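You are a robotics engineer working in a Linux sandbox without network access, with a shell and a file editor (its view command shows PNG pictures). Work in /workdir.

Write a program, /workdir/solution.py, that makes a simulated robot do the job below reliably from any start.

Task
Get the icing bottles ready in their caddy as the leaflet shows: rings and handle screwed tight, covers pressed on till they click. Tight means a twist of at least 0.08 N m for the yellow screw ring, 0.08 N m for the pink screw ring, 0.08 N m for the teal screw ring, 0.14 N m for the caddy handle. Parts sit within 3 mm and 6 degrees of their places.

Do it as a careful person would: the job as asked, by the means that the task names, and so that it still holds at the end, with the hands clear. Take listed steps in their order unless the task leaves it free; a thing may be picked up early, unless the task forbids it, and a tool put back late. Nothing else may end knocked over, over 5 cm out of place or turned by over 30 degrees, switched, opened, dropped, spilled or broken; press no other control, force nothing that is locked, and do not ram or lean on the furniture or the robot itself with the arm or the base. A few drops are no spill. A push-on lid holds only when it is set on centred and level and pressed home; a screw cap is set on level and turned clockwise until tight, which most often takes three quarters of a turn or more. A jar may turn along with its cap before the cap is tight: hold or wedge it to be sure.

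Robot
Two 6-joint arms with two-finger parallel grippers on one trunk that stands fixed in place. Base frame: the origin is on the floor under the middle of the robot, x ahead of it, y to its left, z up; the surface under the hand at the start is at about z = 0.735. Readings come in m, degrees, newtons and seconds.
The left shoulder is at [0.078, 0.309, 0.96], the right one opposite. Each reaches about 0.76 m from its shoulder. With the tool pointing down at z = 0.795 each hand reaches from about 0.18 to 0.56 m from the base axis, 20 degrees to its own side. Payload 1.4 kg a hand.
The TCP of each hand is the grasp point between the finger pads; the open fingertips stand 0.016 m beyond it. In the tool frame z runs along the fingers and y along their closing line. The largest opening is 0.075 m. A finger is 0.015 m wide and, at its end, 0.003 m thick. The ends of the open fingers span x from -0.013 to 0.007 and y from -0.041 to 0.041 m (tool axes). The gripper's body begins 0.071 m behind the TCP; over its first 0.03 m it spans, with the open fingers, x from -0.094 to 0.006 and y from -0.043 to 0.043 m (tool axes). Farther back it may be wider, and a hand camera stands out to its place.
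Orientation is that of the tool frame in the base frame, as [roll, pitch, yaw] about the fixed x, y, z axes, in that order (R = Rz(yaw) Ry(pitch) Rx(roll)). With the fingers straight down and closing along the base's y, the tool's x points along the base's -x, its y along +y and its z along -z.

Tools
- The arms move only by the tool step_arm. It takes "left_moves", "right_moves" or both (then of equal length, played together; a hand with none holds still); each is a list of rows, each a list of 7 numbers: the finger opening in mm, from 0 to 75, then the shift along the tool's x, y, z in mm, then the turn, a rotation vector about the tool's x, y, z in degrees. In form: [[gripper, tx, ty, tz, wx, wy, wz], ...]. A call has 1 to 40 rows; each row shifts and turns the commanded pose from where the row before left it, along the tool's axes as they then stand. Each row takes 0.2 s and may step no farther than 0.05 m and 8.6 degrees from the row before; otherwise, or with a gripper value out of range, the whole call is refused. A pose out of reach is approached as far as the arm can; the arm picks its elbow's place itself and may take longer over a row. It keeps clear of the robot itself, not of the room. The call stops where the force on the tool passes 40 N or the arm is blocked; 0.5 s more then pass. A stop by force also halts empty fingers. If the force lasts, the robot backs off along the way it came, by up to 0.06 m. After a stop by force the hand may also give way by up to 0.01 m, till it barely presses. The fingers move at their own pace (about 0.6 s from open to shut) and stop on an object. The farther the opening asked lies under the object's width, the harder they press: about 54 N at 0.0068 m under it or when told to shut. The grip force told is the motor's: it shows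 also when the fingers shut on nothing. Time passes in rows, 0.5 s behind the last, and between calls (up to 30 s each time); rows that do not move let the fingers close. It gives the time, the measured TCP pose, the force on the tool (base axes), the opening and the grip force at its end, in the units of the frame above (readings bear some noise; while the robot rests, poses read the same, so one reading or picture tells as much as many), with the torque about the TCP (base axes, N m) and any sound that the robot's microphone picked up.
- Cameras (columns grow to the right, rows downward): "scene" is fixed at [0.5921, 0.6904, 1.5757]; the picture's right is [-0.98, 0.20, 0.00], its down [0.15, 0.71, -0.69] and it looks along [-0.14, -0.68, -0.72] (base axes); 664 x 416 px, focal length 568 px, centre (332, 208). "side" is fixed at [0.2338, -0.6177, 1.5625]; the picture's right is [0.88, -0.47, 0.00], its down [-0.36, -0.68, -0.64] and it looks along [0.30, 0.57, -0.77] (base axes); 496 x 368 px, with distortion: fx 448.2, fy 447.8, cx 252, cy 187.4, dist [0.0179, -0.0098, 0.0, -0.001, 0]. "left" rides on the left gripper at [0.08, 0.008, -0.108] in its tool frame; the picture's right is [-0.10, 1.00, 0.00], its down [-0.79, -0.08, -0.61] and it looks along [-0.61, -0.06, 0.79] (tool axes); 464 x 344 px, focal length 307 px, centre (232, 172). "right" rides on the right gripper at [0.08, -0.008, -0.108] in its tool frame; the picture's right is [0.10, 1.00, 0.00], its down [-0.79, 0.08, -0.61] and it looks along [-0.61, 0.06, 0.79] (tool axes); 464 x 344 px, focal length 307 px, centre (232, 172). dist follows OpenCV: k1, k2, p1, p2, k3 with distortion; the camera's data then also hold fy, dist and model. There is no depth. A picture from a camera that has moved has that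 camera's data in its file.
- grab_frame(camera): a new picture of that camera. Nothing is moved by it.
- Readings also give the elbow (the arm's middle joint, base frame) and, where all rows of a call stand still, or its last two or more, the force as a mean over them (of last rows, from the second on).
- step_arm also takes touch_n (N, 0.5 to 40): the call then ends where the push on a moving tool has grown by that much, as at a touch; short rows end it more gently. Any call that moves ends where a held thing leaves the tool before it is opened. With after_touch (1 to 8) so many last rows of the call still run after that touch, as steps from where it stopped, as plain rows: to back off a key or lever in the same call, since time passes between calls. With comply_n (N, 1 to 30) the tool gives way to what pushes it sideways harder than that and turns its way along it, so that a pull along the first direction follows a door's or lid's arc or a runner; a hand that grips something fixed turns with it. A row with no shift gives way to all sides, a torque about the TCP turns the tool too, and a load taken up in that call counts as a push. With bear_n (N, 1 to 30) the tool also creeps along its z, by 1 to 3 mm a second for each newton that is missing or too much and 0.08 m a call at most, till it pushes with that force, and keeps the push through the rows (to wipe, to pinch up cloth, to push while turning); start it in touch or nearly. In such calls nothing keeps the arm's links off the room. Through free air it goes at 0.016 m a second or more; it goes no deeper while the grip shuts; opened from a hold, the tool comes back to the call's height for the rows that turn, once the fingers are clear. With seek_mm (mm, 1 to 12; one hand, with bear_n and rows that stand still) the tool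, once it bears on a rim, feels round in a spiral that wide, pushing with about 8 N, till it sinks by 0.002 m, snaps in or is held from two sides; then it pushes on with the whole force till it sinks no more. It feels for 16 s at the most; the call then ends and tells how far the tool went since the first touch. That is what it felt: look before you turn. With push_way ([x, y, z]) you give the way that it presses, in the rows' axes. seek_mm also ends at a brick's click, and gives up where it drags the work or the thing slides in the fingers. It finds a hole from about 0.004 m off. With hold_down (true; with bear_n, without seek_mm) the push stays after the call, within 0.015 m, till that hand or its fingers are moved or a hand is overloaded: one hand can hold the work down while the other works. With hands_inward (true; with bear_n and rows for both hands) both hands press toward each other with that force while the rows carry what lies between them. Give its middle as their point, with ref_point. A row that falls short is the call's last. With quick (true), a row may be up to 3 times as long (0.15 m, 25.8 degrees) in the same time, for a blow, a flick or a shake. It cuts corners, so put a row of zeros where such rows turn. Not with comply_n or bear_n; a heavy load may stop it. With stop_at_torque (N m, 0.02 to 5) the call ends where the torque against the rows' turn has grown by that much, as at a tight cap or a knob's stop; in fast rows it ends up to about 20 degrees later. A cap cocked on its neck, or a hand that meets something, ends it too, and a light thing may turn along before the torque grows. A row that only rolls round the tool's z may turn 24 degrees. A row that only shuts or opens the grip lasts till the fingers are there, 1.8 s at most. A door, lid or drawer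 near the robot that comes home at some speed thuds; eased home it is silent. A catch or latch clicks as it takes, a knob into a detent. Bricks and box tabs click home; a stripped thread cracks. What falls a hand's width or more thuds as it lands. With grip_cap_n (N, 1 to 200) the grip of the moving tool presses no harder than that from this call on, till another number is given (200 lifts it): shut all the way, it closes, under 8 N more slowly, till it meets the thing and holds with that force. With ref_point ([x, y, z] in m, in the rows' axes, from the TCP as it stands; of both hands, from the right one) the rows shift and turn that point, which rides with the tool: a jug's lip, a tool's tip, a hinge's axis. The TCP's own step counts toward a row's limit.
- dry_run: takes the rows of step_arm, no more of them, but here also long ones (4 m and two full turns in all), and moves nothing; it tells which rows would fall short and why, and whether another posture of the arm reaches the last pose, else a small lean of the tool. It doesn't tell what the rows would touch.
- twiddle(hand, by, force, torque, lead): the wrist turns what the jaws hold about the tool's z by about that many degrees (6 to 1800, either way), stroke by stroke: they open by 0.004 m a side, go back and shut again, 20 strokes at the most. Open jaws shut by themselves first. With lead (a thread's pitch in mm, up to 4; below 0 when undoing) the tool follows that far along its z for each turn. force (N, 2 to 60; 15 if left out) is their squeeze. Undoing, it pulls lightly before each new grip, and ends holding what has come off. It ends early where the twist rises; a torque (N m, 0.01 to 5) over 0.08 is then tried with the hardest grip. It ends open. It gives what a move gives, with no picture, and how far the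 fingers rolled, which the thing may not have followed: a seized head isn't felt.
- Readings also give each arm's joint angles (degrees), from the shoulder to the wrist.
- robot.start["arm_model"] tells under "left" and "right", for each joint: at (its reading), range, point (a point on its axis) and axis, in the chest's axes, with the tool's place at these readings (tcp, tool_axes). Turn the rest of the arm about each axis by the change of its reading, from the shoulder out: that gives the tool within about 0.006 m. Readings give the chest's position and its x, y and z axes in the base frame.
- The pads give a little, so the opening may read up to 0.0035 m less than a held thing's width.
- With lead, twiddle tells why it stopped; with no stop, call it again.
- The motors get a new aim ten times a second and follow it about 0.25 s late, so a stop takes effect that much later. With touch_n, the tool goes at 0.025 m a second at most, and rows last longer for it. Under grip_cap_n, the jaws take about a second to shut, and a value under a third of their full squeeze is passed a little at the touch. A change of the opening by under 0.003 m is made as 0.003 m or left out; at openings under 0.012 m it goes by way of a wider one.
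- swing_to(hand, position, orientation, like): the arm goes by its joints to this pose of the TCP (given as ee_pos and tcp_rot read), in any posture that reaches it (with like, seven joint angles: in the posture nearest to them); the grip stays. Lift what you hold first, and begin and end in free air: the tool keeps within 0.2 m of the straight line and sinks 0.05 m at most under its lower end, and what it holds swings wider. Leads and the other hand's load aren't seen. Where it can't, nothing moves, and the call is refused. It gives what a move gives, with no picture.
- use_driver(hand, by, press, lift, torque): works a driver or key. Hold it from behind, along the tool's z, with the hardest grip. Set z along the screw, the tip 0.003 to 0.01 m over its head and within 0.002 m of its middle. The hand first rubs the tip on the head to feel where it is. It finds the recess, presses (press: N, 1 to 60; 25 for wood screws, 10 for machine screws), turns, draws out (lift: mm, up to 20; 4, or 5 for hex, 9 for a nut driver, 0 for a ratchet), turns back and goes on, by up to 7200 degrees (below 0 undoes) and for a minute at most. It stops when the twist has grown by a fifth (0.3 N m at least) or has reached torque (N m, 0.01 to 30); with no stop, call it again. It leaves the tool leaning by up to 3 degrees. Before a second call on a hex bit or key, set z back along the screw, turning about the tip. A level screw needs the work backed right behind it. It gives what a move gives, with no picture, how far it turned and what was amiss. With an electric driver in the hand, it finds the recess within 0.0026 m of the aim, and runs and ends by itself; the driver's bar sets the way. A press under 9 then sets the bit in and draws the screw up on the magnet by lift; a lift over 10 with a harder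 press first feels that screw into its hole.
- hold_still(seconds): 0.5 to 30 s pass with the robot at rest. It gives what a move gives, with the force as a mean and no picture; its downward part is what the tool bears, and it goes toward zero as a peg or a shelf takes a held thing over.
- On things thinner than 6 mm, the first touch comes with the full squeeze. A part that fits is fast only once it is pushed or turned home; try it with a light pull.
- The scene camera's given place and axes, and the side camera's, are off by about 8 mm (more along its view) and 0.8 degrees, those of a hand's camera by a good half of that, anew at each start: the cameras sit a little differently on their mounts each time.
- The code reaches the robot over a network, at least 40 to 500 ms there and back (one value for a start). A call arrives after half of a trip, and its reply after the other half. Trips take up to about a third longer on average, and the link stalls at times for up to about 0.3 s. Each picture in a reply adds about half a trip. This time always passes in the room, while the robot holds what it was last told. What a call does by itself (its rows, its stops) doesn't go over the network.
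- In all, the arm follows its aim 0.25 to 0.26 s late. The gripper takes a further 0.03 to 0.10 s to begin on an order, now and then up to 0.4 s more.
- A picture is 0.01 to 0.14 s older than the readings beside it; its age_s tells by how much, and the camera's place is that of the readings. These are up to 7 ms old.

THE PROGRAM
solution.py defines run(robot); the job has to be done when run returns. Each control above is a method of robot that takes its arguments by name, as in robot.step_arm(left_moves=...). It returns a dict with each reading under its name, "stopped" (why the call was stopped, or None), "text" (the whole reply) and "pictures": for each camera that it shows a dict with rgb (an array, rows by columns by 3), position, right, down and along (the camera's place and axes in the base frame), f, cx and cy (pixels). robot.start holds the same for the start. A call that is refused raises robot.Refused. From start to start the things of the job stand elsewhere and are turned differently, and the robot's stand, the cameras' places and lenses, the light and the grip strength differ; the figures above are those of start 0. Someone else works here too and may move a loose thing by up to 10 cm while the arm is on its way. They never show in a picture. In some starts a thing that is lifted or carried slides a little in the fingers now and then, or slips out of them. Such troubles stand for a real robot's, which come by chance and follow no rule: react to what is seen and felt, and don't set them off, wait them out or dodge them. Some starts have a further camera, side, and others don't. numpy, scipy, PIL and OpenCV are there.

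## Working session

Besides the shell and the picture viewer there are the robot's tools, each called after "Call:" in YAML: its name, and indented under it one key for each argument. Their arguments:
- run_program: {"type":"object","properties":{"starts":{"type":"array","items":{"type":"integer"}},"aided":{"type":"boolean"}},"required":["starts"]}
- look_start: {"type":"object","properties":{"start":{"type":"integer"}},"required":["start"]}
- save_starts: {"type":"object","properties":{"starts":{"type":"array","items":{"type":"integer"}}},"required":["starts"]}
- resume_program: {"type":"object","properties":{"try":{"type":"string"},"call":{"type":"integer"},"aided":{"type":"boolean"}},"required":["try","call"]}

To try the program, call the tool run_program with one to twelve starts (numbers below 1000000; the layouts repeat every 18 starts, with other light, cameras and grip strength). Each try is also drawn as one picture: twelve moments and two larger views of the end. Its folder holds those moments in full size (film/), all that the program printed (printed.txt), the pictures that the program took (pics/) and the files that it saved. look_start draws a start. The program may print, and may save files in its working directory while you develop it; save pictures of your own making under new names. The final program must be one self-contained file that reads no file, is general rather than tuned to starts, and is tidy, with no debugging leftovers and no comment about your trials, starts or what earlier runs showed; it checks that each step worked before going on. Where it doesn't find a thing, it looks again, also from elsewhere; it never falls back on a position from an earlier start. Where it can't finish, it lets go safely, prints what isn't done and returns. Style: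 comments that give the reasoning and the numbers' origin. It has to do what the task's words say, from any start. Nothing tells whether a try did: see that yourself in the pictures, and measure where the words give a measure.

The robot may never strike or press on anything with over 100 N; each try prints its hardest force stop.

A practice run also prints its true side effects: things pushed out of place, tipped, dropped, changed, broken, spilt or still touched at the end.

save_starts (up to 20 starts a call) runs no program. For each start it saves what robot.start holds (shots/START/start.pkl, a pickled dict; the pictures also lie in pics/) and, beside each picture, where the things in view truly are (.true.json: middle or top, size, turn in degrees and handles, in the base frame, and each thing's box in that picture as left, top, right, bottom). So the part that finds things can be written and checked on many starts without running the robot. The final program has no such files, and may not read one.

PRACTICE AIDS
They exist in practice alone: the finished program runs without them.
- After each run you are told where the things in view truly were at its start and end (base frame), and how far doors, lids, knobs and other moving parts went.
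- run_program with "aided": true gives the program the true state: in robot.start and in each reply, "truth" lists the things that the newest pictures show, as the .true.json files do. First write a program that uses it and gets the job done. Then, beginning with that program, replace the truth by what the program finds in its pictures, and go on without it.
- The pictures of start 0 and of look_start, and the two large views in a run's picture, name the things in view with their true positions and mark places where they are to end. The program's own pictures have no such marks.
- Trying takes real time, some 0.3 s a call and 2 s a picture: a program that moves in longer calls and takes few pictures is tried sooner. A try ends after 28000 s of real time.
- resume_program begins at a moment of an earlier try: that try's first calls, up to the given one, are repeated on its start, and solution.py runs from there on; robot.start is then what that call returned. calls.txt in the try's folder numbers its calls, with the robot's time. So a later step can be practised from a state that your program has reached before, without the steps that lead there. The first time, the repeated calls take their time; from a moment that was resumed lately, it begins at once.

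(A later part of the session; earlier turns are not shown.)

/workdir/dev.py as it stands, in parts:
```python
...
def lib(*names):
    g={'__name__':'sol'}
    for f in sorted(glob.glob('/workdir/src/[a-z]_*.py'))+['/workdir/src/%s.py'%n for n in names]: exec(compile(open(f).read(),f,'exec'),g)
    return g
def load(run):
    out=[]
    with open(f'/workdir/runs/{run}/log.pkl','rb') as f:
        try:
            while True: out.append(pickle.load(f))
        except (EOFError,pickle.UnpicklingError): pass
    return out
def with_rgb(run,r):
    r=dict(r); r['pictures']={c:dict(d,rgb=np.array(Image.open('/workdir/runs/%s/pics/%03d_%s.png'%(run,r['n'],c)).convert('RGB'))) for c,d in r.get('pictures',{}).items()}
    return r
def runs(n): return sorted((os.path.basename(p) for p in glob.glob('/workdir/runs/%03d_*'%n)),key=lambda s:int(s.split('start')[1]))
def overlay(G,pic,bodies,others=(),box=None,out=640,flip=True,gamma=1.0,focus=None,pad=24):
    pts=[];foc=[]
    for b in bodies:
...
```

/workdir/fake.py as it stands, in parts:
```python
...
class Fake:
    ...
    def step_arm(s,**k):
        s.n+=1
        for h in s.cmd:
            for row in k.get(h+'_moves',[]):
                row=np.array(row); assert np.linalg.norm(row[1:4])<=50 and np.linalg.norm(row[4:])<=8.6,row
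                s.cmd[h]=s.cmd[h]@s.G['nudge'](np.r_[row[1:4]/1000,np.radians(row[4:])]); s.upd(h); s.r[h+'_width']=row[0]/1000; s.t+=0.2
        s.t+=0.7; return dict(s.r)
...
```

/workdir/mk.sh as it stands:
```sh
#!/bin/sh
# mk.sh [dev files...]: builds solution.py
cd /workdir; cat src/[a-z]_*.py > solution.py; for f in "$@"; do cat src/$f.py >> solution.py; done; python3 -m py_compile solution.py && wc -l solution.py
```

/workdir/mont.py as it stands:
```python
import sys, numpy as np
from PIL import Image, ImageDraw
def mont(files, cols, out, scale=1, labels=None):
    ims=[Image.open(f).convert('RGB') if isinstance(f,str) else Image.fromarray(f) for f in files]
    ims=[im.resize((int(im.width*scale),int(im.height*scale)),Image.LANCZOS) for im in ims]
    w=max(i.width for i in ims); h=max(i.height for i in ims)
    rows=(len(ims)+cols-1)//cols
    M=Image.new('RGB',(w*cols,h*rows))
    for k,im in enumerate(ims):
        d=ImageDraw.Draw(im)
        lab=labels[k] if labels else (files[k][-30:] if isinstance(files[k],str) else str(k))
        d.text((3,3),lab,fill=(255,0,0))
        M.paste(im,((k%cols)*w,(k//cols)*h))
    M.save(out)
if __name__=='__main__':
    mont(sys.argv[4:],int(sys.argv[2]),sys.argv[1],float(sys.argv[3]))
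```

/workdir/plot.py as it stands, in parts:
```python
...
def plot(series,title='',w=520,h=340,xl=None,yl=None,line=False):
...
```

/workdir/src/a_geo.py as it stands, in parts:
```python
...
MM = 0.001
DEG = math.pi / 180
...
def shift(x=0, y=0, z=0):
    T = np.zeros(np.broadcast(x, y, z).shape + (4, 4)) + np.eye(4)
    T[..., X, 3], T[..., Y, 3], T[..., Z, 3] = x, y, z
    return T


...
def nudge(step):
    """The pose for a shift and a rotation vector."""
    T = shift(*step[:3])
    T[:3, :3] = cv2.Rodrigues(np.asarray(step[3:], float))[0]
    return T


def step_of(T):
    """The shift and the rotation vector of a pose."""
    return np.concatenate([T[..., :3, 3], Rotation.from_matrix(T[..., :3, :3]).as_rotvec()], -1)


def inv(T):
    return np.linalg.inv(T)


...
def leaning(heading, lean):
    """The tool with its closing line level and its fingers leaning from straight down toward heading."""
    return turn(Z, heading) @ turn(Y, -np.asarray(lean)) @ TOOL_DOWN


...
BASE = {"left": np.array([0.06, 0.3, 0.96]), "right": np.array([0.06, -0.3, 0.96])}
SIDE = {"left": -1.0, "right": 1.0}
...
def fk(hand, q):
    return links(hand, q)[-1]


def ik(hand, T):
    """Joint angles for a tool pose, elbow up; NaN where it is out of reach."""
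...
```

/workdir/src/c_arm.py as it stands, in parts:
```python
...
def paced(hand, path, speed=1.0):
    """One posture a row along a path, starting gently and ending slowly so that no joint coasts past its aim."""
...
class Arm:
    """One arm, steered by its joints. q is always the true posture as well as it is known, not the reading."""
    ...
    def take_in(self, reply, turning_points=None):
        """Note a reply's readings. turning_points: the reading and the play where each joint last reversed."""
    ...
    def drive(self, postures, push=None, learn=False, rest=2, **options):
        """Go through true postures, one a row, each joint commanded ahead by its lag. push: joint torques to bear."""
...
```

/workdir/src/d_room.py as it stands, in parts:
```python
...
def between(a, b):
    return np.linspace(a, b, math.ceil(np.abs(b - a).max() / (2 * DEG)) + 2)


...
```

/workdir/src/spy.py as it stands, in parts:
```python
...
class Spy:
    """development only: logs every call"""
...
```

```bash
cd /workdir; cat > a7.py <<'E'
from dev import *
from plot import plot
ims=[]
for run in ('009_start0','009_start5'):
    L=load(run); S=[x for x in L if x[0]=='step_arm'][1:61]
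    P=np.array([x[2]['right_ee_pos'] for x in S])*1000; R=np.array([x[2]['right_tcp_rot'] for x in S]); R[:,0]%=360
    n=np.arange(60)
    ims+=[plot([(n,P[:,j]-P[0,j]) for j in range(3)],run+' xyz',line=True),plot([(n,R[:,j]-R[0,j]) for j in range(3)],'rpy',line=True)]
    for k in (26,38,44): print(run,k); print(np.array(S[k][1]['right_moves'])[:,1:])
mont(ims,2,'tmp/p.png',labels=['']*6)
E
python3 a7.py
```

```text
009_start0 26
[[-14.087  -7.48  -26.877   1.079  -1.749   0.448]
 [ -7.295  -4.565 -14.06    0.618  -0.893   0.29 ]
 [ -0.      0.      0.      0.     -0.     -0.   ]
 [ 11.228   4.808  22.063  -0.813   1.443  -0.246]
 [  4.252   2.554   7.511  -0.327   0.491  -0.156]
 [  2.25    1.698   3.625  -0.185   0.236  -0.113]
 [  2.272   1.706   3.607  -0.184   0.236  -0.113]
 [  2.293   1.715   3.589  -0.183   0.237  -0.114]
 [ -0.      0.      0.     -0.      0.     -0.   ]
 [  0.     -0.      0.     -0.      0.     -0.   ]]
009_start0 38
[[-14.087  -7.48  -26.877   1.079  -1.749   0.448]
 [ -7.295  -4.565 -14.06    0.618  -0.893   0.29 ]
 [ -0.      0.      0.      0.     -0.     -0.   ]
 [ 11.228   4.808  22.063  -0.813   1.443  -0.246]
 [  3.124   1.704   5.701  -0.235   0.373  -0.1  ]
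 [  1.115   0.845   1.821  -0.093   0.118  -0.056]
 [  1.12    0.847   1.816  -0.092   0.118  -0.056]
 [  1.126   0.849   1.812  -0.092   0.118  -0.056]
 [  1.131   0.851   1.808  -0.092   0.118  -0.056]
 [  1.136   0.853   1.803  -0.092   0.118  -0.057]
 [  1.141   0.856   1.799  -0.092   0.118  -0.057]
 [  1.147   0.858   1.794  -0.092   0.118  -0.057]
 [  0.      0.     -0.      0.      0.      0.   ]
 [  0.      0.      0.      0.      0.      0.   ]]
009_start0 44
[[ -9.523  -5.529 -17.776   0.751  -1.152   0.341]
 [ -7.295  -4.565 -14.06    0.618  -0.893   0.29 ]
 [  0.      0.     -0.      0.     -0.     -0.   ]
 [ 11.228   4.808  22.063  -0.813   1.443  -0.246]
 [  3.124   1.704   5.701  -0.235   0.373  -0.1  ]
 [  1.115   0.845   1.821  -0.093   0.118  -0.056]
 [  1.12    0.847   1.816  -0.092   0.118  -0.056]
 [  1.126   0.849   1.812  -0.092   0.118  -0.056]
 [  1.131   0.851   1.808  -0.092   0.118  -0.056]
 [  1.136   0.853   1.803  -0.092   0.118  -0.057]
 [  1.141   0.856   1.799  -0.092   0.118  -0.057]
 [  1.147   0.858   1.794  -0.092   0.118  -0.057]
 [ -4.76   -2.036  -8.971   0.328  -0.597   0.106]
 [  0.      0.      0.      0.     -0.     -0.   ]]
009_start5 26
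[[-13.939  -7.294 -26.887   1.056  -1.76    0.457]
 [ -7.227  -4.466 -14.066   0.605  -0.899   0.295]
 [  0.      0.     -0.      0.     -0.     -0.   ]
 [ 11.085   4.663  22.069  -0.795   1.452  -0.252]
 [  4.216   2.497   7.516  -0.321   0.495  -0.159]
 [  2.24    1.666   3.629  -0.181   0.238  -0.114]
 [  2.261   1.675   3.612  -0.18    0.238  -0.115]
 [  2.282   1.683   3.594  -0.18    0.239  -0.115]
 [  0.      0.      0.     -0.      0.     -0.   ]
 [ -0.      0.     -0.     -0.      0.     -0.   ]]
009_start5 38
[[-13.939  -7.294 -26.887   1.056  -1.76    0.457]
 [ -7.227  -4.466 -14.066   0.605  -0.899   0.295]
 [  0.      0.     -0.      0.     -0.     -0.   ]
 [ 11.085   4.663  22.069  -0.795   1.452  -0.252]
 [  3.093   1.663   5.704  -0.23    0.376  -0.102]
 [  1.109   0.829   1.823  -0.091   0.119  -0.057]
 [  1.115   0.831   1.818  -0.091   0.119  -0.057]
 [  1.12    0.833   1.814  -0.09    0.119  -0.057]
 [  1.125   0.835   1.81   -0.09    0.119  -0.057]
 [  1.131   0.837   1.805  -0.09    0.119  -0.057]
 [  1.136   0.84    1.801  -0.09    0.119  -0.057]
 [  1.141   0.842   1.797  -0.09    0.119  -0.058]
 [  0.     -0.     -0.      0.     -0.     -0.   ]
 [  0.     -0.      0.      0.     -0.     -0.   ]]
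009_start5 44
[[ -9.432  -5.401 -17.785   0.736  -1.16    0.347]
 [ -7.227  -4.466 -14.066   0.605  -0.899   0.295]
 [  0.      0.      0.     -0.     -0.     -0.   ]
 [ 11.085   4.663  22.069  -0.795   1.452  -0.252]
 [  3.093   1.663   5.704  -0.23    0.376  -0.102]
 [  1.109   0.829   1.823  -0.091   0.119  -0.057]
 [  1.115   0.831   1.818  -0.091   0.119  -0.057]
 [  1.12    0.833   1.814  -0.09    0.119  -0.057]
 [  1.125   0.835   1.81   -0.09    0.119  -0.057]
 [  1.131   0.837   1.805  -0.09    0.119  -0.057]
 [  1.136   0.84    1.801  -0.09    0.119  -0.057]
 [  1.141   0.842   1.797  -0.09    0.119  -0.058]
 [ -4.703  -1.975  -8.975   0.321  -0.6     0.109]
 [  0.     -0.      0.     -0.      0.     -0.   ]]
```

View /workdir/tmp/p.png

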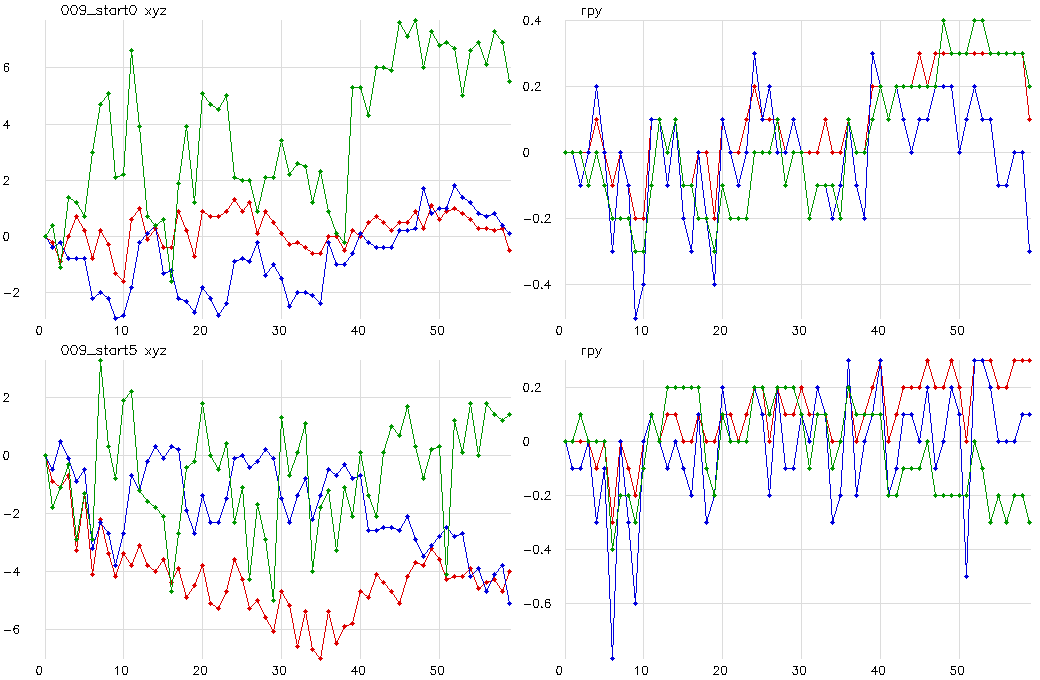

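```bash
cd /workdir; cat > src/exp4.py <<'E'
def main(robot):
    A={h:Arm(robot,h) for h in BASE}
    for h,a in A.items():
        T=shift(0.42,-0.3*SIDE[h],1.02)@leaning(0.7*SIDE[h],35*DEG); a.drive(paced(h,between(a.q,ik(h,T))))
    def test(L,R,n):
        T0={}
        r=robot.step_arm(left_moves=[[75]+list(np.sign(L)*[5,5,5,1,1,1])]*3,right_moves=[[75]+list(np.sign(R)*[5,5,5,1,1,1])]*3)
        for h,a in A.items(): a.take_in(r); T0[h]=fk(h,a.read)
        for i in range(n): r=robot.step_arm(left_moves=[[75]+L]*40,right_moves=[[75]+R]*40)
        for (h,a),row in zip(A.items(),(L,R)):
            a.take_in(r); s=step_of(inv(T0[h])@fk(h,a.read)); print(row,'per row',(np.r_[s[:3]/MM,s[3:]/DEG]/n/40).round(4))
    test([0.04,0,0,0,0,0],[0,0,0,0,0,0.04],6)
    test([-0.06,0,0,0,0,0],[0,0,0,0,0,-0.014],6)
    test([0,0.14,0,0,0,0],[0,0,0,0,0,0.004],6)
    test([0,0,0,0,0.026,0],[0,0,-0.16,0,0,0],6)
def run(robot):
    try: main(Spy(robot))
    except Exception: _tb.print_exc()
E
./mk.sh spy exp4
```

```text
718 solution.py
```

Call:
run_program:
  starts: [0]
  aided: true

```text
start 0: the program ran to its end; ended at 218 s after 30 calls; force stops 0; side effects: none; picture: runs/010_start0/film.png
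truly, at the start (base frame, m): bottle caddy middle [0.49, 0.035, 0.756], turned -90.0 degrees; yellow icing bottle middle [0.538, 0.289, 0.786], turned -37.0 degrees; piping nozzle middle [0.662, -0.21, 0.752], turned 56.0 degrees; pink icing bottle middle [0.642, 0.082, 0.786], turned 37.0 degrees; piping nozzle middle [0.633, 0.207, 0.752], turned 69.0 degrees; teal icing bottle middle [0.454, 0.198, 0.786], turned 18.0 degrees; piping nozzle middle [0.712, -0.297, 0.752], turned 48.0 degrees; nozzle brush middle [0.391, 0.295, 0.796], turned -90.0 degrees; yellow screw ring middle [0.597, -0.165, 0.743], turned -16.0 degrees; nozzle cover middle [0.351, -0.11, 0.746], turned 19.0 degrees; pink screw ring middle [0.394, -0.316, 0.743], turned -30.0 degrees; nozzle cover middle [0.421, -0.244, 0.746], turned 32.0 degrees; teal screw ring middle [0.433, -0.163, 0.743], turned -159.0 degrees; nozzle cover middle [0.485, -0.286, 0.746], turned 154.0 degrees; caddy handle middle [0.307, 0.151, 0.746], turned -128.0 degrees; white guide ring middle [0.385, -0.42, 0.743], turned -90.0 degrees
truly, at the end (base frame, m): bottle caddy middle [0.49, 0.035, 0.756], turned -90.0 degrees; yellow icing bottle middle [0.538, 0.289, 0.786], turned -37.0 degrees; piping nozzle middle [0.662, -0.21, 0.752], turned 56.0 degrees; pink icing bottle middle [0.642, 0.082, 0.786], turned 37.0 degrees; piping nozzle middle [0.633, 0.207, 0.752], turned 69.0 degrees; teal icing bottle middle [0.454, 0.198, 0.786], turned 18.0 degrees; piping nozzle middle [0.712, -0.297, 0.752], turned 48.0 degrees; nozzle brush middle [0.391, 0.295, 0.796], turned -90.0 degrees; yellow screw ring middle [0.597, -0.165, 0.743], turned -16.0 degrees; nozzle cover middle [0.351, -0.11, 0.746], turned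 19.0 degrees; pink screw ring middle [0.394, -0.316, 0.743], turned -30.0 degrees; nozzle cover middle [0.421, -0.244, 0.746], turned 32.0 degrees; teal screw ring middle [0.433, -0.163, 0.743], turned -159.0 degrees; nozzle cover middle [0.485, -0.286, 0.746], turned 154.0 degrees; caddy handle middle [0.307, 0.151, 0.746], turned -128.0 degrees; white guide ring middle [0.385, -0.42, 0.743], turned -90.0 degrees
[0.04, 0, 0, 0, 0, 0] per row [ 0.0085  0.002  -0.0048 -0.001  -0.0008  0.0003]
[0, 0, 0, 0, 0, 0.04] per row [-0.0012  0.0089 -0.0124  0.0023 -0.0029  0.0384]
[-0.06, 0, 0, 0, 0, 0] per row [-0.1238  0.0024 -0.0123 -0.0008 -0.0057  0.0038]
[0, 0, 0, 0, 0, -0.014] per row [-0.0062 -0.0053 -0.0025  0.0002 -0.0011 -0.009 ]
[0, 0.14, 0, 0, 0, 0] per row [ 0.0084  0.1064 -0.0041 -0.0023  0.0031 -0.002 ]
[0, 0, 0, 0, 0, 0.004] per row [-0.0041 -0.0048 -0.005   0.0006 -0.0013  0.0012]
[0, 0, 0, 0, 0.026, 0] per row [ 0.0071  0.0077 -0.0065 -0.0011  0.0309  0.0001]
[0, 0, -0.16, 0, 0, 0] per row [ 0.0059 -0.0062 -0.1853 -0.0009  0.0027  0.0029]
```

```bash
cd /workdir; cat > a6.py <<'E'
from dev import *
from plot import plot
G=lib(); globals().update({k:v for k,v in G.items() if not k.startswith('__')})
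def pose(r,h):
    T=shift(*r[h+'_ee_pos']); T[:3,:3]=Rotation.from_euler('xyz',r[h+'_tcp_rot'],degrees=True).as_matrix(); return T
def lags(L,h,f):
    st=L[0][2]; C=pose(st,h); D=[]
    for name,k,r in L[1:]:
        if name!='step_arm' or h+'_moves' not in k: continue
        C=f(C,np.array(k[h+'_moves'])[:,1:])
        q=ik(h,pose(r,h)); D.append((ik(h,C)-q)/DEG)
    return np.array(D)
def rp(C,p=4,e=2):
    T=shift(*C[:3,3].round(p)); T[:3,:3]=Rotation.from_euler('xyz',Rotation.from_matrix(C[:3,:3]).as_euler('xyz',degrees=True).round(e),degrees=True).as_matrix(); return T
def mk(t,w,mode=None):
    def f(C,rows):
        for r in rows:
            C=C@nudge(np.r_[r[:3].round(t)*MM,r[3:].round(w)*DEG])
            if mode=='row': C=rp(C,9,2)
        return rp(C) if mode=='call' else C
    return f
ims=[]
for run in ('009_start0','009_start5','008_start0'):
    L=load(run)
    for a in ((1,2),(1,9,'row')):
        D=lags(L,'right',mk(*a))[:97 if run=='009_start0' else None]; n=np.arange(len(D))
        ims.append(plot([(n,D[:,j]) for j in range(6)],run+str(a),line=True,yl=(-2.5,2.5)))
mont(ims,2,'tmp/p.png',labels=['']*6)
E
python3 a6.py
```

```text
(no output)
```

View /workdir/tmp/p.png

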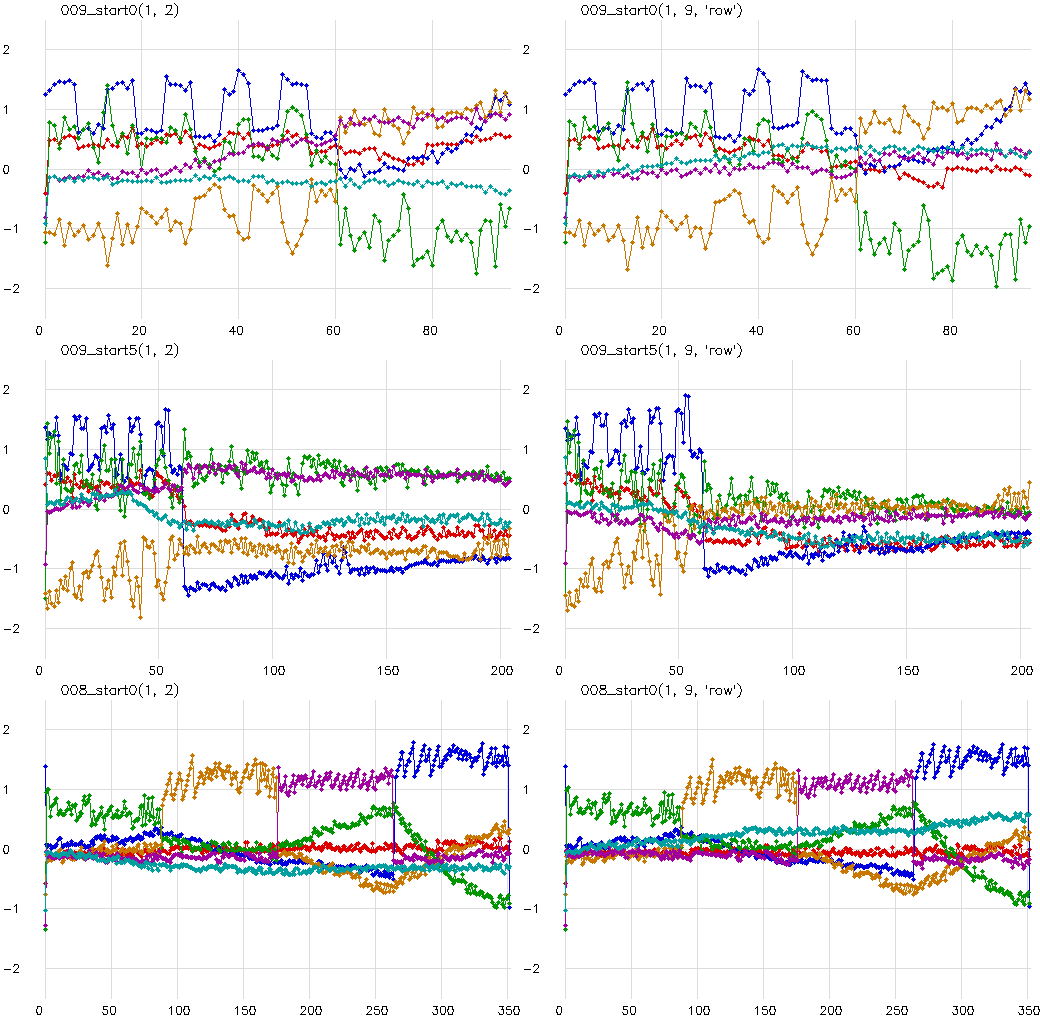

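```bash
cd /workdir
cat > p0.py <<'E'
from dev import *
def snaps(run):
    L=load(run); out=[]
    for i,x in enumerate(L):
        if x[0]=='note' and x[1]=='snap': out.append((x[2],L[i+1][2]))
    return L,out
if __name__=='__main__':
    run=sys.argv[1]; L,S=snaps(run)
    ims=[np.ascontiguousarray(with_rgb(run,r)['pictures'][n[1]]['rgb'][::-1,::-1]) for n,r in S if n[0]=='survey']
    mont(ims,4,'tmp/p.png',labels=[str(i) for i in range(20)])
E
python3 p0.py 006_start0
```

```text
Traceback (most recent call last):
  File "/workdir/p0.py", line 9, in <module>
    ims=[np.ascontiguousarray(with_rgb(run,r)['pictures'][n[1]]['rgb'][::-1,::-1]) for n,r in S if n[0]=='survey']
                              ~~~~~~~~^^^^^^^
  File "/workdir/dev.py", line 19, in with_rgb
    r=dict(r); r['pictures']={c:dict(d,rgb=np.array(Image.open('/workdir/runs/%s/pics/%03d_%s.png'%(run,r['n'],c)).convert('RGB'))) for c,d in r.get('pictures',{}).items()}
                                                    ~~~~~~~~~~^^^^^^^^^^^^^^^^^^^^^^^^^^^^^^^^^^^^^^^^^^^^^^^^^^^^
FileNotFoundError: [Errno 2] No such file or directory: '/workdir/runs/006_start0/pics/008_left.png'
```

View /workdir/tmp/p.png

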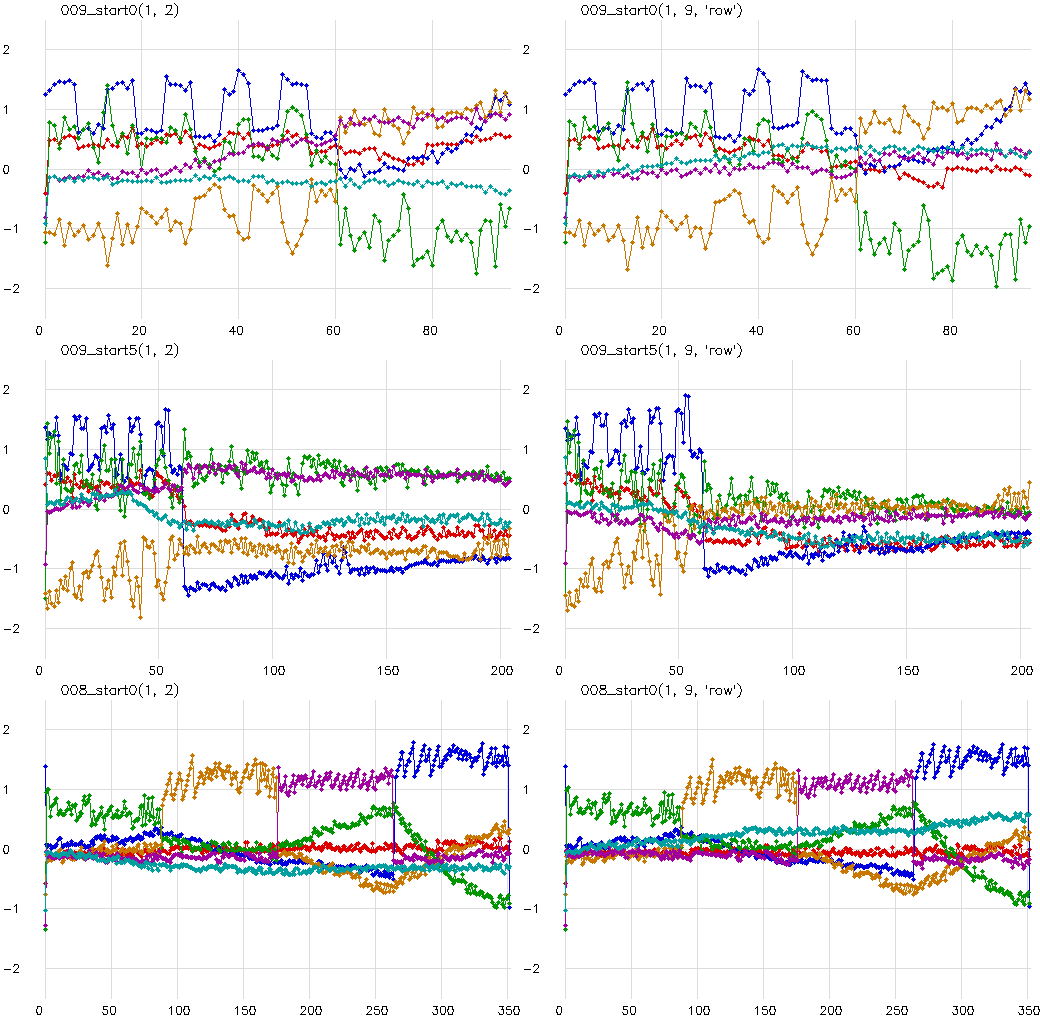

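```bash
cd /workdir; ls runs/006_start0/pics | grep png | tr '\n' ' '; head -12 runs/006_start0/calls.txt; python3 -c "
from p0 import *
L,S=snaps('006_start0'); print([(r['n'],n[0][0]+n[1][0]) for n,r in S])"
```

```text
000_left.png 000_right.png 000_scene.png 000_side.png 005_left.png 010_left.png 012_left.png 015_left.png 017_left.png 020_left.png 022_left.png 025_left.png 027_left.png 030_left.png 032_left.png 035_left.png 038_left.png 040_left.png 165_right.png 168_right.png 170_right.png 173_right.png 175_right.png 177_right.png 180_right.png 182_right.png 184_right.png 186_right.png 188_right.png 191_right.png 193_right.png 195_right.png 1 1.2 s step_arm
2 2.3 s swing_to
3 3.5 s step_arm
4 5.0 s swing_to
5 5.0 s grab_frame
6 6.7 s step_arm
7 10.1 s step_arm
8 10.2 s grab_frame
9 13.7 s step_arm
10 13.7 s grab_frame
11 18.2 s step_arm
12 18.2 s grab_frame
[(5, 'ml'), (8, 'sl'), (10, 'sl'), (12, 'sl'), (14, 'sl'), (16, 'sl'), (18, 'sl'), (20, 'cl'), (22, 'cl'), (24, 'cl'), (26, 'cl'), (28, 'cl'), (30, 'cl'), (32, 'cl'), (136, 'mr'), (139, 'sr'), (141, 'sr'), (143, 'sr'), (145, 'sr'), (147, 'sr'), (149, 'sr'), (151, 'cr'), (153, 'cr'), (155, 'cr'), (157, 'cr'), (159, 'cr'), (161, 'cr'), (163, 'cr')]
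```

```bash
cd /workdir; python3 - <<'E'
import re
s=open('dev.py').read()
s=s.replace('''        except (EOFError,pickle.UnpicklingError): pass
    return out''','''        except (EOFError,pickle.UnpicklingError): pass
    files={}
    for p in sorted(glob.glob(f'/workdir/runs/{run}/pics/*.png'),key=lambda p:int(os.path.basename(p).split('_')[0])): files.setdefault(p.split('_')[-1][:-4],[]).append(p)
    for x in out:
        if x[0] not in('note','refused'):
            for c,d in x[2].get('pictures',{}).items():
                if files.get(c): d['file']=files[c].pop(0)
    return out''')
s=s.replace("""Image.open('/workdir/runs/%s/pics/%03d_%s.png'%(run,r['n'],c))""","Image.open(d['file'])")
open('dev.py','w').write(s)
E
python3 p0.py 006_start0
```

```text
(no output)
```

View /workdir/tmp/p.png

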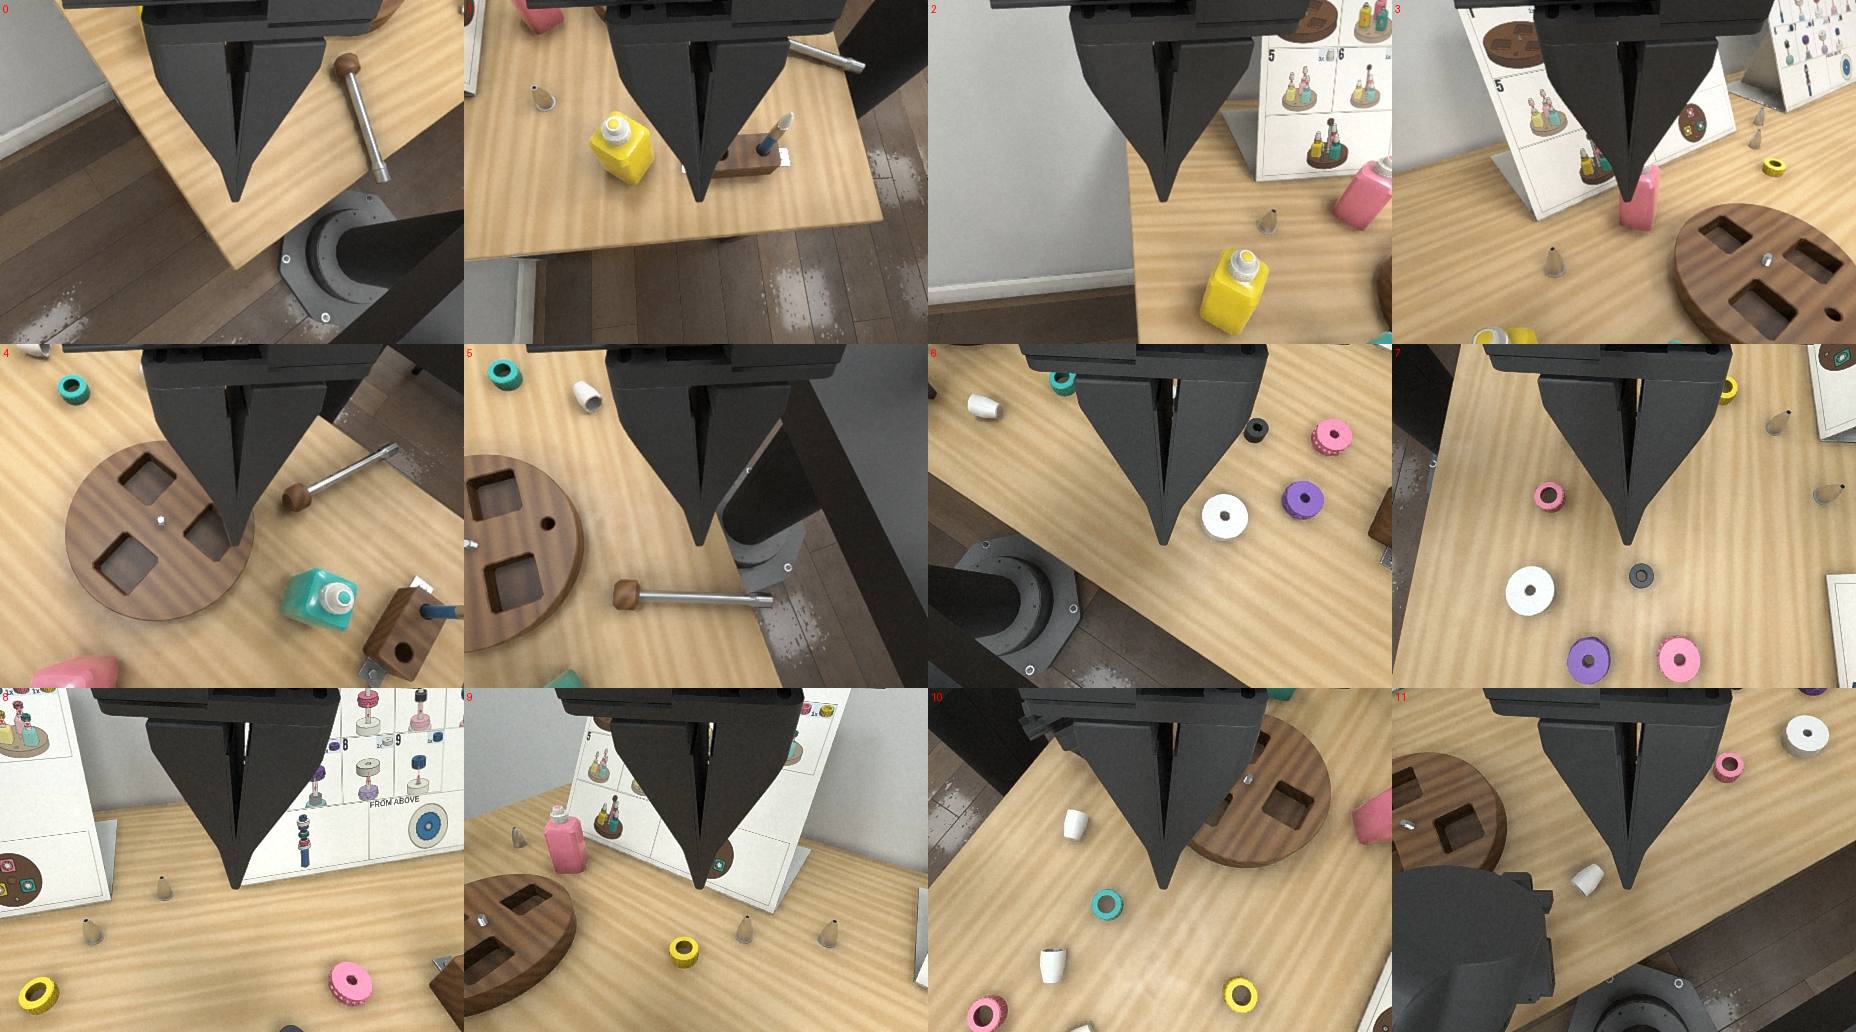

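```bash
cd /workdir; python3 - <<'E'
from p0 import *
ims=[];lab=[]
for run in runs(6):
    L,S=snaps(run); S=[x for x in S if x[0][0]=='survey']
    n,r=S[9]; ims.append(np.ascontiguousarray(with_rgb(run,r)['pictures'][n[1]]['rgb'][::-1,::-1])); lab.append(run)
mont(ims,4,'tmp/p.png',labels=lab)
E
```

```text
(no output)
```

View /workdir/tmp/p.png

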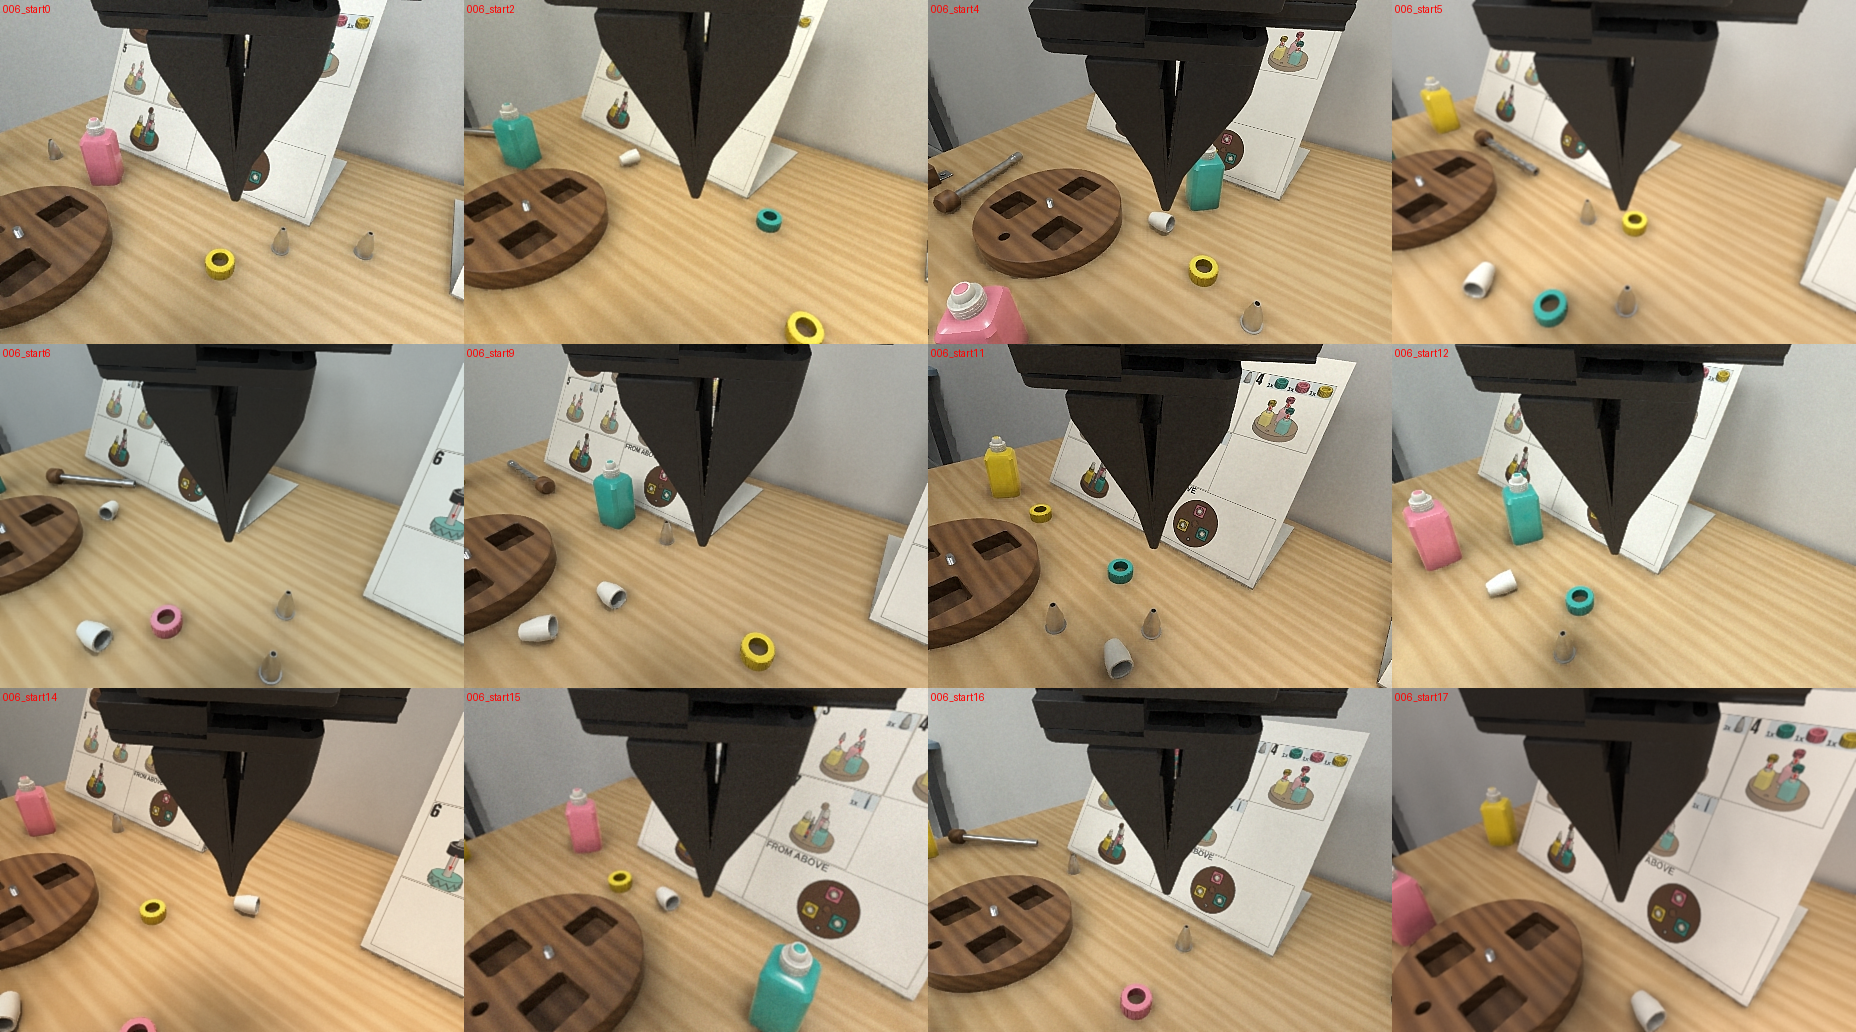

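```bash
cd /workdir; grep -n "def caddy_shape" -A16 old/c1.py; sed -n 1,60p old/s2.py | cut -c1-260; grep -n "def coarse" -A22 old/dev.py old/s1.py | cut -c1-220; cat old/f1.py | cut -c1-200 | head -40
```

```text
4:def caddy_shape(p):
5-    R,H,py,ph,pc,hy,hr,px,py2,sr,st,sh,dz=p
6-    S=[Piece(lathe([(R,0),(R,H)],96),'any')]
7-    for at in ((0,py),(-px,-py2),(px,-py2)):
8-        S.append(Piece(octagons([(ph,pc,H-dz)],at),'any',UP))
9-    S.append(Piece(lathe([(hr,H-dz)],24,(0,-hy)),'dark',UP))
10-    S.append(Piece(lathe([(sr,H),(sr,sh),(st,42)],16),'any'))
11-    return S
12-def rp(r,h): return pose(Rotation.from_euler('xyz',r[h+'_tcp_rot'],degrees=True).as_matrix(),r[h+'_ee_pos'])
13-p=[94,27.5,52,22.8,3.3,68,6.3,45.03,26,3.7,2.2,39.3,0.5]
14-W,MT=pickle.load(open('tmp/mounts.pkl','rb'))
15-RD=pickle.load(open('tmp/rand.pkl','rb'))
16-if __name__=='__main__':
17-  print(camera_mount('left'),camera_mount('right'))
18-  recs=[];groups=[];cads=[]
19-  for s in RD:
20-    st=pickle.load(open(f'shots/{s}/start.pkl','rb'))
from s1 import *
import sys
which=sys.argv[1]
def nozzle(p): 
    r0,z0,r1,r2,z2,r3=p; return [Piece(lathe([(r0,0),(r0,z0)]),'any'),Piece(lathe([(r1,z0-0.5),(r2,z2),(r3,34)]),'any')]
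def ring(p):
    r0,h,rh,c=p; return [Piece(lathe([(r0,0),(r0,h-c),(r0-c,h)]),'any'),Piece(lathe([(rh,h)]),'any',UP)]
def cover(p):
    r0,r1,z1,r2,z2,r3,h,ri=p; return [Piece(lathe([(r0,0),(r1,z1),(r2,z2),(r3,h)]),'any'),Piece(lathe([(ri,0)]),'dark',-UP)]
def bottle(p):
    a,c,z1,a2,c2,z2,rn,z3,r4,r5,z5,b=p
    return [Piece(octagons([(a-b,c,0),(a,c,b),(a,c,z1),(a2,c2,z2)]),'any'),Piece(lathe([(rn,z2-1),(rn,z3)]),'any'),Piece(lathe([(r4,z3-1),(r5,z5)]),'any')]
def handle(p):
    rs,zs,rt,k0,zk0,k1,zk1,zk2,k3,L,zs2=p
    return [Piece(lathe([(rs,0),(rs,zs),(rt,zs2)]),'any'),Piece(lathe([(rt,5),(rt,150)]),'any'),Piece(lathe([(k0,zk0),(k1,zk1),(k1,zk2),(k3,L)]),'any')]
def brush(p):
    r0,z1,r1,z2,r2,z3,r3,r4=p
    return [Piece(lathe([(r0,36),(r0,z1)]),'any'),Piece(lathe([(r1,z1-1),(r1,z2)]),'any'),Piece(lathe([(r4,z2-1),(r2,z3),(r3,112)]),'any')]
spec={'noz':(nozzle,[10.7,1.2,9,8.5,12,2.6],['noz'],'piping nozzle',[0,1,2,3,4,5]),
 'ring':(ring,[16.3,16,9.5,0.5],['ring'],'pink screw ring',[0,1,2,3]),
 'cov':(cover,[12.3,12.3,12,8.5,29.5,7,31,10],['cov'],'nozzle cover',[0,1,2,3,4,5,7]),
 'bot':(bottle,[22,3.5,74,15,2.5,82,11,94,7,6,102,1],['yb'],'yellow icing bottle',[1,2,3,4,5,6,7,8,9,10,11]),
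 'han':(handle,[7.2,16,6,10,136,15,142,156,10,163,19],['handle_'],'caddy handle',[0,1,2,3,4,5,6,7,8,10]),
 'bru':(brush,[5.5,72,5.2,90,5,98,1,4.5],['brush','handle_'],'nozzle brush',[0,1,2,3,4,5,6,7])}
mk,p,pre,name,free=spec[which]; groups=[];bodies=[]
for s,tag,pic,tr in pictures(pre):
    ts=[t for t in tr if t['name']==name]
    if not ts: continue
    t=min(ts,key=lambda t:np.linalg.norm(pic.project(np.array(t['centre']))[0]-(232,100)))
    c=np.array(t['centre']); 
    if which in('cov','han'):
        R=rot_z(t['yaw']*DEG)@rot_y(t['tilt']*DEG); best=None
        for yaw in range(0,360,90):
            R=rot_z((t['yaw']+yaw)*DEG)@rot_y(t['tilt']*DEG)
            base=Frame(pose(p=c),mm=(6,6,0.5),deg=(0,0,2)); b=Frame(pose(R,-R[:,2]*(0.0155 if which=='cov' else 0.0815)),base,mk(p))
            d=coarse2(pic,b)
            if d is None: continue
            base.local[:3,3]+=d; base.prior=base.local.copy(); r=fit([(pic,b)],reaches=(5,3,2)); sc=r[0][4].mean() if r[0] else 0
            if best is None or sc>best[0]: best=(sc,b,yaw)
        if best is None: continue
        sc,b,yaw=best; print(s,tag,yaw,round(sc,2))
    else:
        b=Frame(pose(rot_z(t['yaw']*DEG),np.r_[c[:2],t['foot_top_z'][0]]),None,mk(p),mm=(6,6,0.3),deg=(0,0,2 if which=='bot' else 0))
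        d=coarse2(pic,b)
        if d is None: continue
        b.local[:3,3]+=d; b.prior=b.local.copy(); r=fit([(pic,b)],reaches=(5,3,2)); sc=r[0][4].mean() if r[0] else 0
    if sc>0.25: groups.append([(pic,b)]); bodies.append(b)
def setshape(p):
    S=mk(p)
    for b in bodies: b.shape=S
p=bundle(G,groups,setshape,p,free,rounds=6,reaches=(3,2))
mont([overlay(G,g[0][0],[g[0][1]],out=310,box='auto') for g in groups[:12]],6,'tmp/s_%s.png'%which)
old/dev.py:71:def coarse(G,pic,body,R=24):
old/dev.py-72-    """shift the camera so that the outline lies on edges"""
old/dev.py-73-    P,N,K=G['outline'](pic,body,spacing=4)
old/dev.py-74-    if len(P)<5: return
old/dev.py-75-    uv,_=pic.project(G['apply'](body.T,P))
old/dev.py-76-    L=np.log(pic.rgb+25); gx=cv2.GaussianBlur(cv2.Sobel(L,cv2.CV_32F,1,0)/8,(0,0),1.2); gy=cv2.GaussianBlur(cv2.Sobel(L,cv2.CV_32F,0,1)/8,(0,0),1.2)
old/dev.py-77-    sh=np.mgrid[-R:R+1,-R:R+1].reshape(2,-1).T.astype(float)
old/dev.py-78-    q=uv[None]+sh[:,None]
old/dev.py-79-    g=np.linalg.norm(pic.sample(q,gx)*N[None,:,:1]+pic.sample(q,gy)*N[None,:,1:],axis=2)
old/dev.py-80-    s=sh[np.minimum(g,0.06).sum(1).argmax()]
old/dev.py-81-    m=uv.mean(0); a,b=G['unit'](pic.ray(m+s)),G['unit'](pic.ray(m))
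old/dev.py-82-    T=pic.frame.local.copy(); T[:3,:3]=G['rotvec'](np.cross(a,b))@T[:3,:3]; pic.frame.local=T
--
old/s1.py:16:def coarse2(pic,body,R=16):
old/s1.py-17-    P,N,K=outline(pic,body,spacing=3)
old/s1.py-18-    if len(P)<5: return
old/s1.py-19-    uv,z=pic.project(apply(body.T,P))
old/s1.py-20-    L=np.log(pic.rgb+25); gx=cv2.GaussianBlur(cv2.Sobel(L,cv2.CV_32F,1,0)/8,(0,0),1.0); gy=cv2.GaussianBlur(cv2.Sobel(L,cv2.CV_32F,0,1)/8,(0,0),1.0)
old/s1.py-21-    sh=np.mgrid[-R:R+1,-R:R+1].reshape(2,-1).T.astype(float); q=uv[None]+sh[:,None]
old/s1.py-22-    g=np.linalg.norm(pic.sample(q,gx)*N[None,:,:1]+pic.sample(q,gy)*N[None,:,1:],axis=2)
old/s1.py-23-    s=sh[np.minimum(g,0.05).sum(1).argmax()]
old/s1.py-24-    c=apply(body.T,P.mean(0)); u=pic.project(c)[0]
old/s1.py-25-    return pic.on_level(u+s,c[2])-c
from g5base import *
from scipy.sparse import lil_matrix
FG=pickle.load(open('tmp/fg.pkl','rb'))
groups=[dict(s=s,h=h,M0=cam_in_tool(h),pics=[(w,Picture(d,Frame(np.eye(4)))) for w,d in pics]) for s,h,M,pics in FG]
# wire: (x,t,z) from inner base, round the tip, to the outer base
W=np.array([(-55,1,-40),(-40,0.5,-22),(-24,0,-1),(-9,0,16),(6,0,16),(6,2.5,16),(6,6.5,-11),(6,22,-49)],float)
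def wire(W,s,w): return np.column_stack([W[:,0],s*(W[:,1]+w*500),W[:,2]])*MM
def proj(P,M,k=0):
    Q=apply(inv(M),P); return Q[:,:2]/Q[:,2:]*306.9*(1+k)+(231.5,171.5)
X=np.zeros((len(groups),7))
def measure(reach):
    data=[]
    for gi,g in enumerate(groups):
        M=g['M0']@tw(X[gi])
        for w,pic in g['pics']:
            lum=pic.rgb.mean(2)
            for s in(1,-1):
                uv=proj(wire(W,s,w),M,X[gi,6]/100)
                for k in range(len(W)-1):
                    e=uv[k+1]-uv[k]; L=np.linalg.norm(e); n=s*np.array([e[1],-e[0]])/L
                    t=np.arange(1.0,L-1,2.0)/L if L>5 else np.array([0.5])
                    p=uv[k]+t[:,None]*e; ss=np.arange(-reach-1,reach+1.1,0.25)
                    line=pic.sample(p[:,None]+n*ss[:,None],lum); d=line[:,4:]-line[:,:-4]
                    j=d.argmax(1).clip(1,d.shape[1]-2); i=np.arange(len(j)); a,b,c=d[i,j-1],d[i,j],d[i,j+1]
                    at=ss[2:-2][j]+0.25*np.clip(0.5*(a-c)/np.minimum(a-2*b+c,-1e-6),-1,1)
                    okk=(b>18)&(line[:,0]<110)
                    data.append((gi,w,s,k,(p+n*at[:,None])[okk]))
    return data
free=[(0,0),(0,1),(1,0),(1,1),(2,0),(2,1),(2,2),(3,0),(3,2),(5,1),(6,0),(6,1),(6,2),(7,0),(7,1)]
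W0=W.copy()
def resid(W,X,data):
    out=[];cache={}
    for gi,w,s,k,p in data:
        if (gi,w,s) not in cache: cache[gi,w,s]=proj(wire(W,s,w),groups[gi]['M0']@tw(X[gi]),X[gi,6]/100)
        uv=cache[gi,w,s]; e=uv[k+1]-uv[k]; out.append((p-uv[k])@np.array([e[1],-e[0]])/np.linalg.norm(e))
    return np.concatenate(out)
sx=np.array([4,4,5,.5,.5,.5,0.02])
for it,reach in enumerate([30,22,16,12,8,6,4,3,3,2,2,2]):
    data=measure(reach); gid=np.concatenate([np.full(len(d[4]),d[0]) for d in data])
    for sub in range(2):
```

```bash
cd /workdir; python3 - <<'E'
from p0 import *
ims=[];lab=[]
for run in ('006_start0','006_start12'):
    L,S=snaps(run); S=[x for x in S if x[0][0] in('caddy','mount')]
    for n,r in S[:8] if run[-1]=='0' else S[8:]: ims.append(np.ascontiguousarray(with_rgb(run,r)['pictures'][n[1]]['rgb'][::-1,::-1])); lab.append(run)
mont(ims,4,'tmp/p.png',scale=0.8,labels=lab)
E
```

```text
(no output)
```

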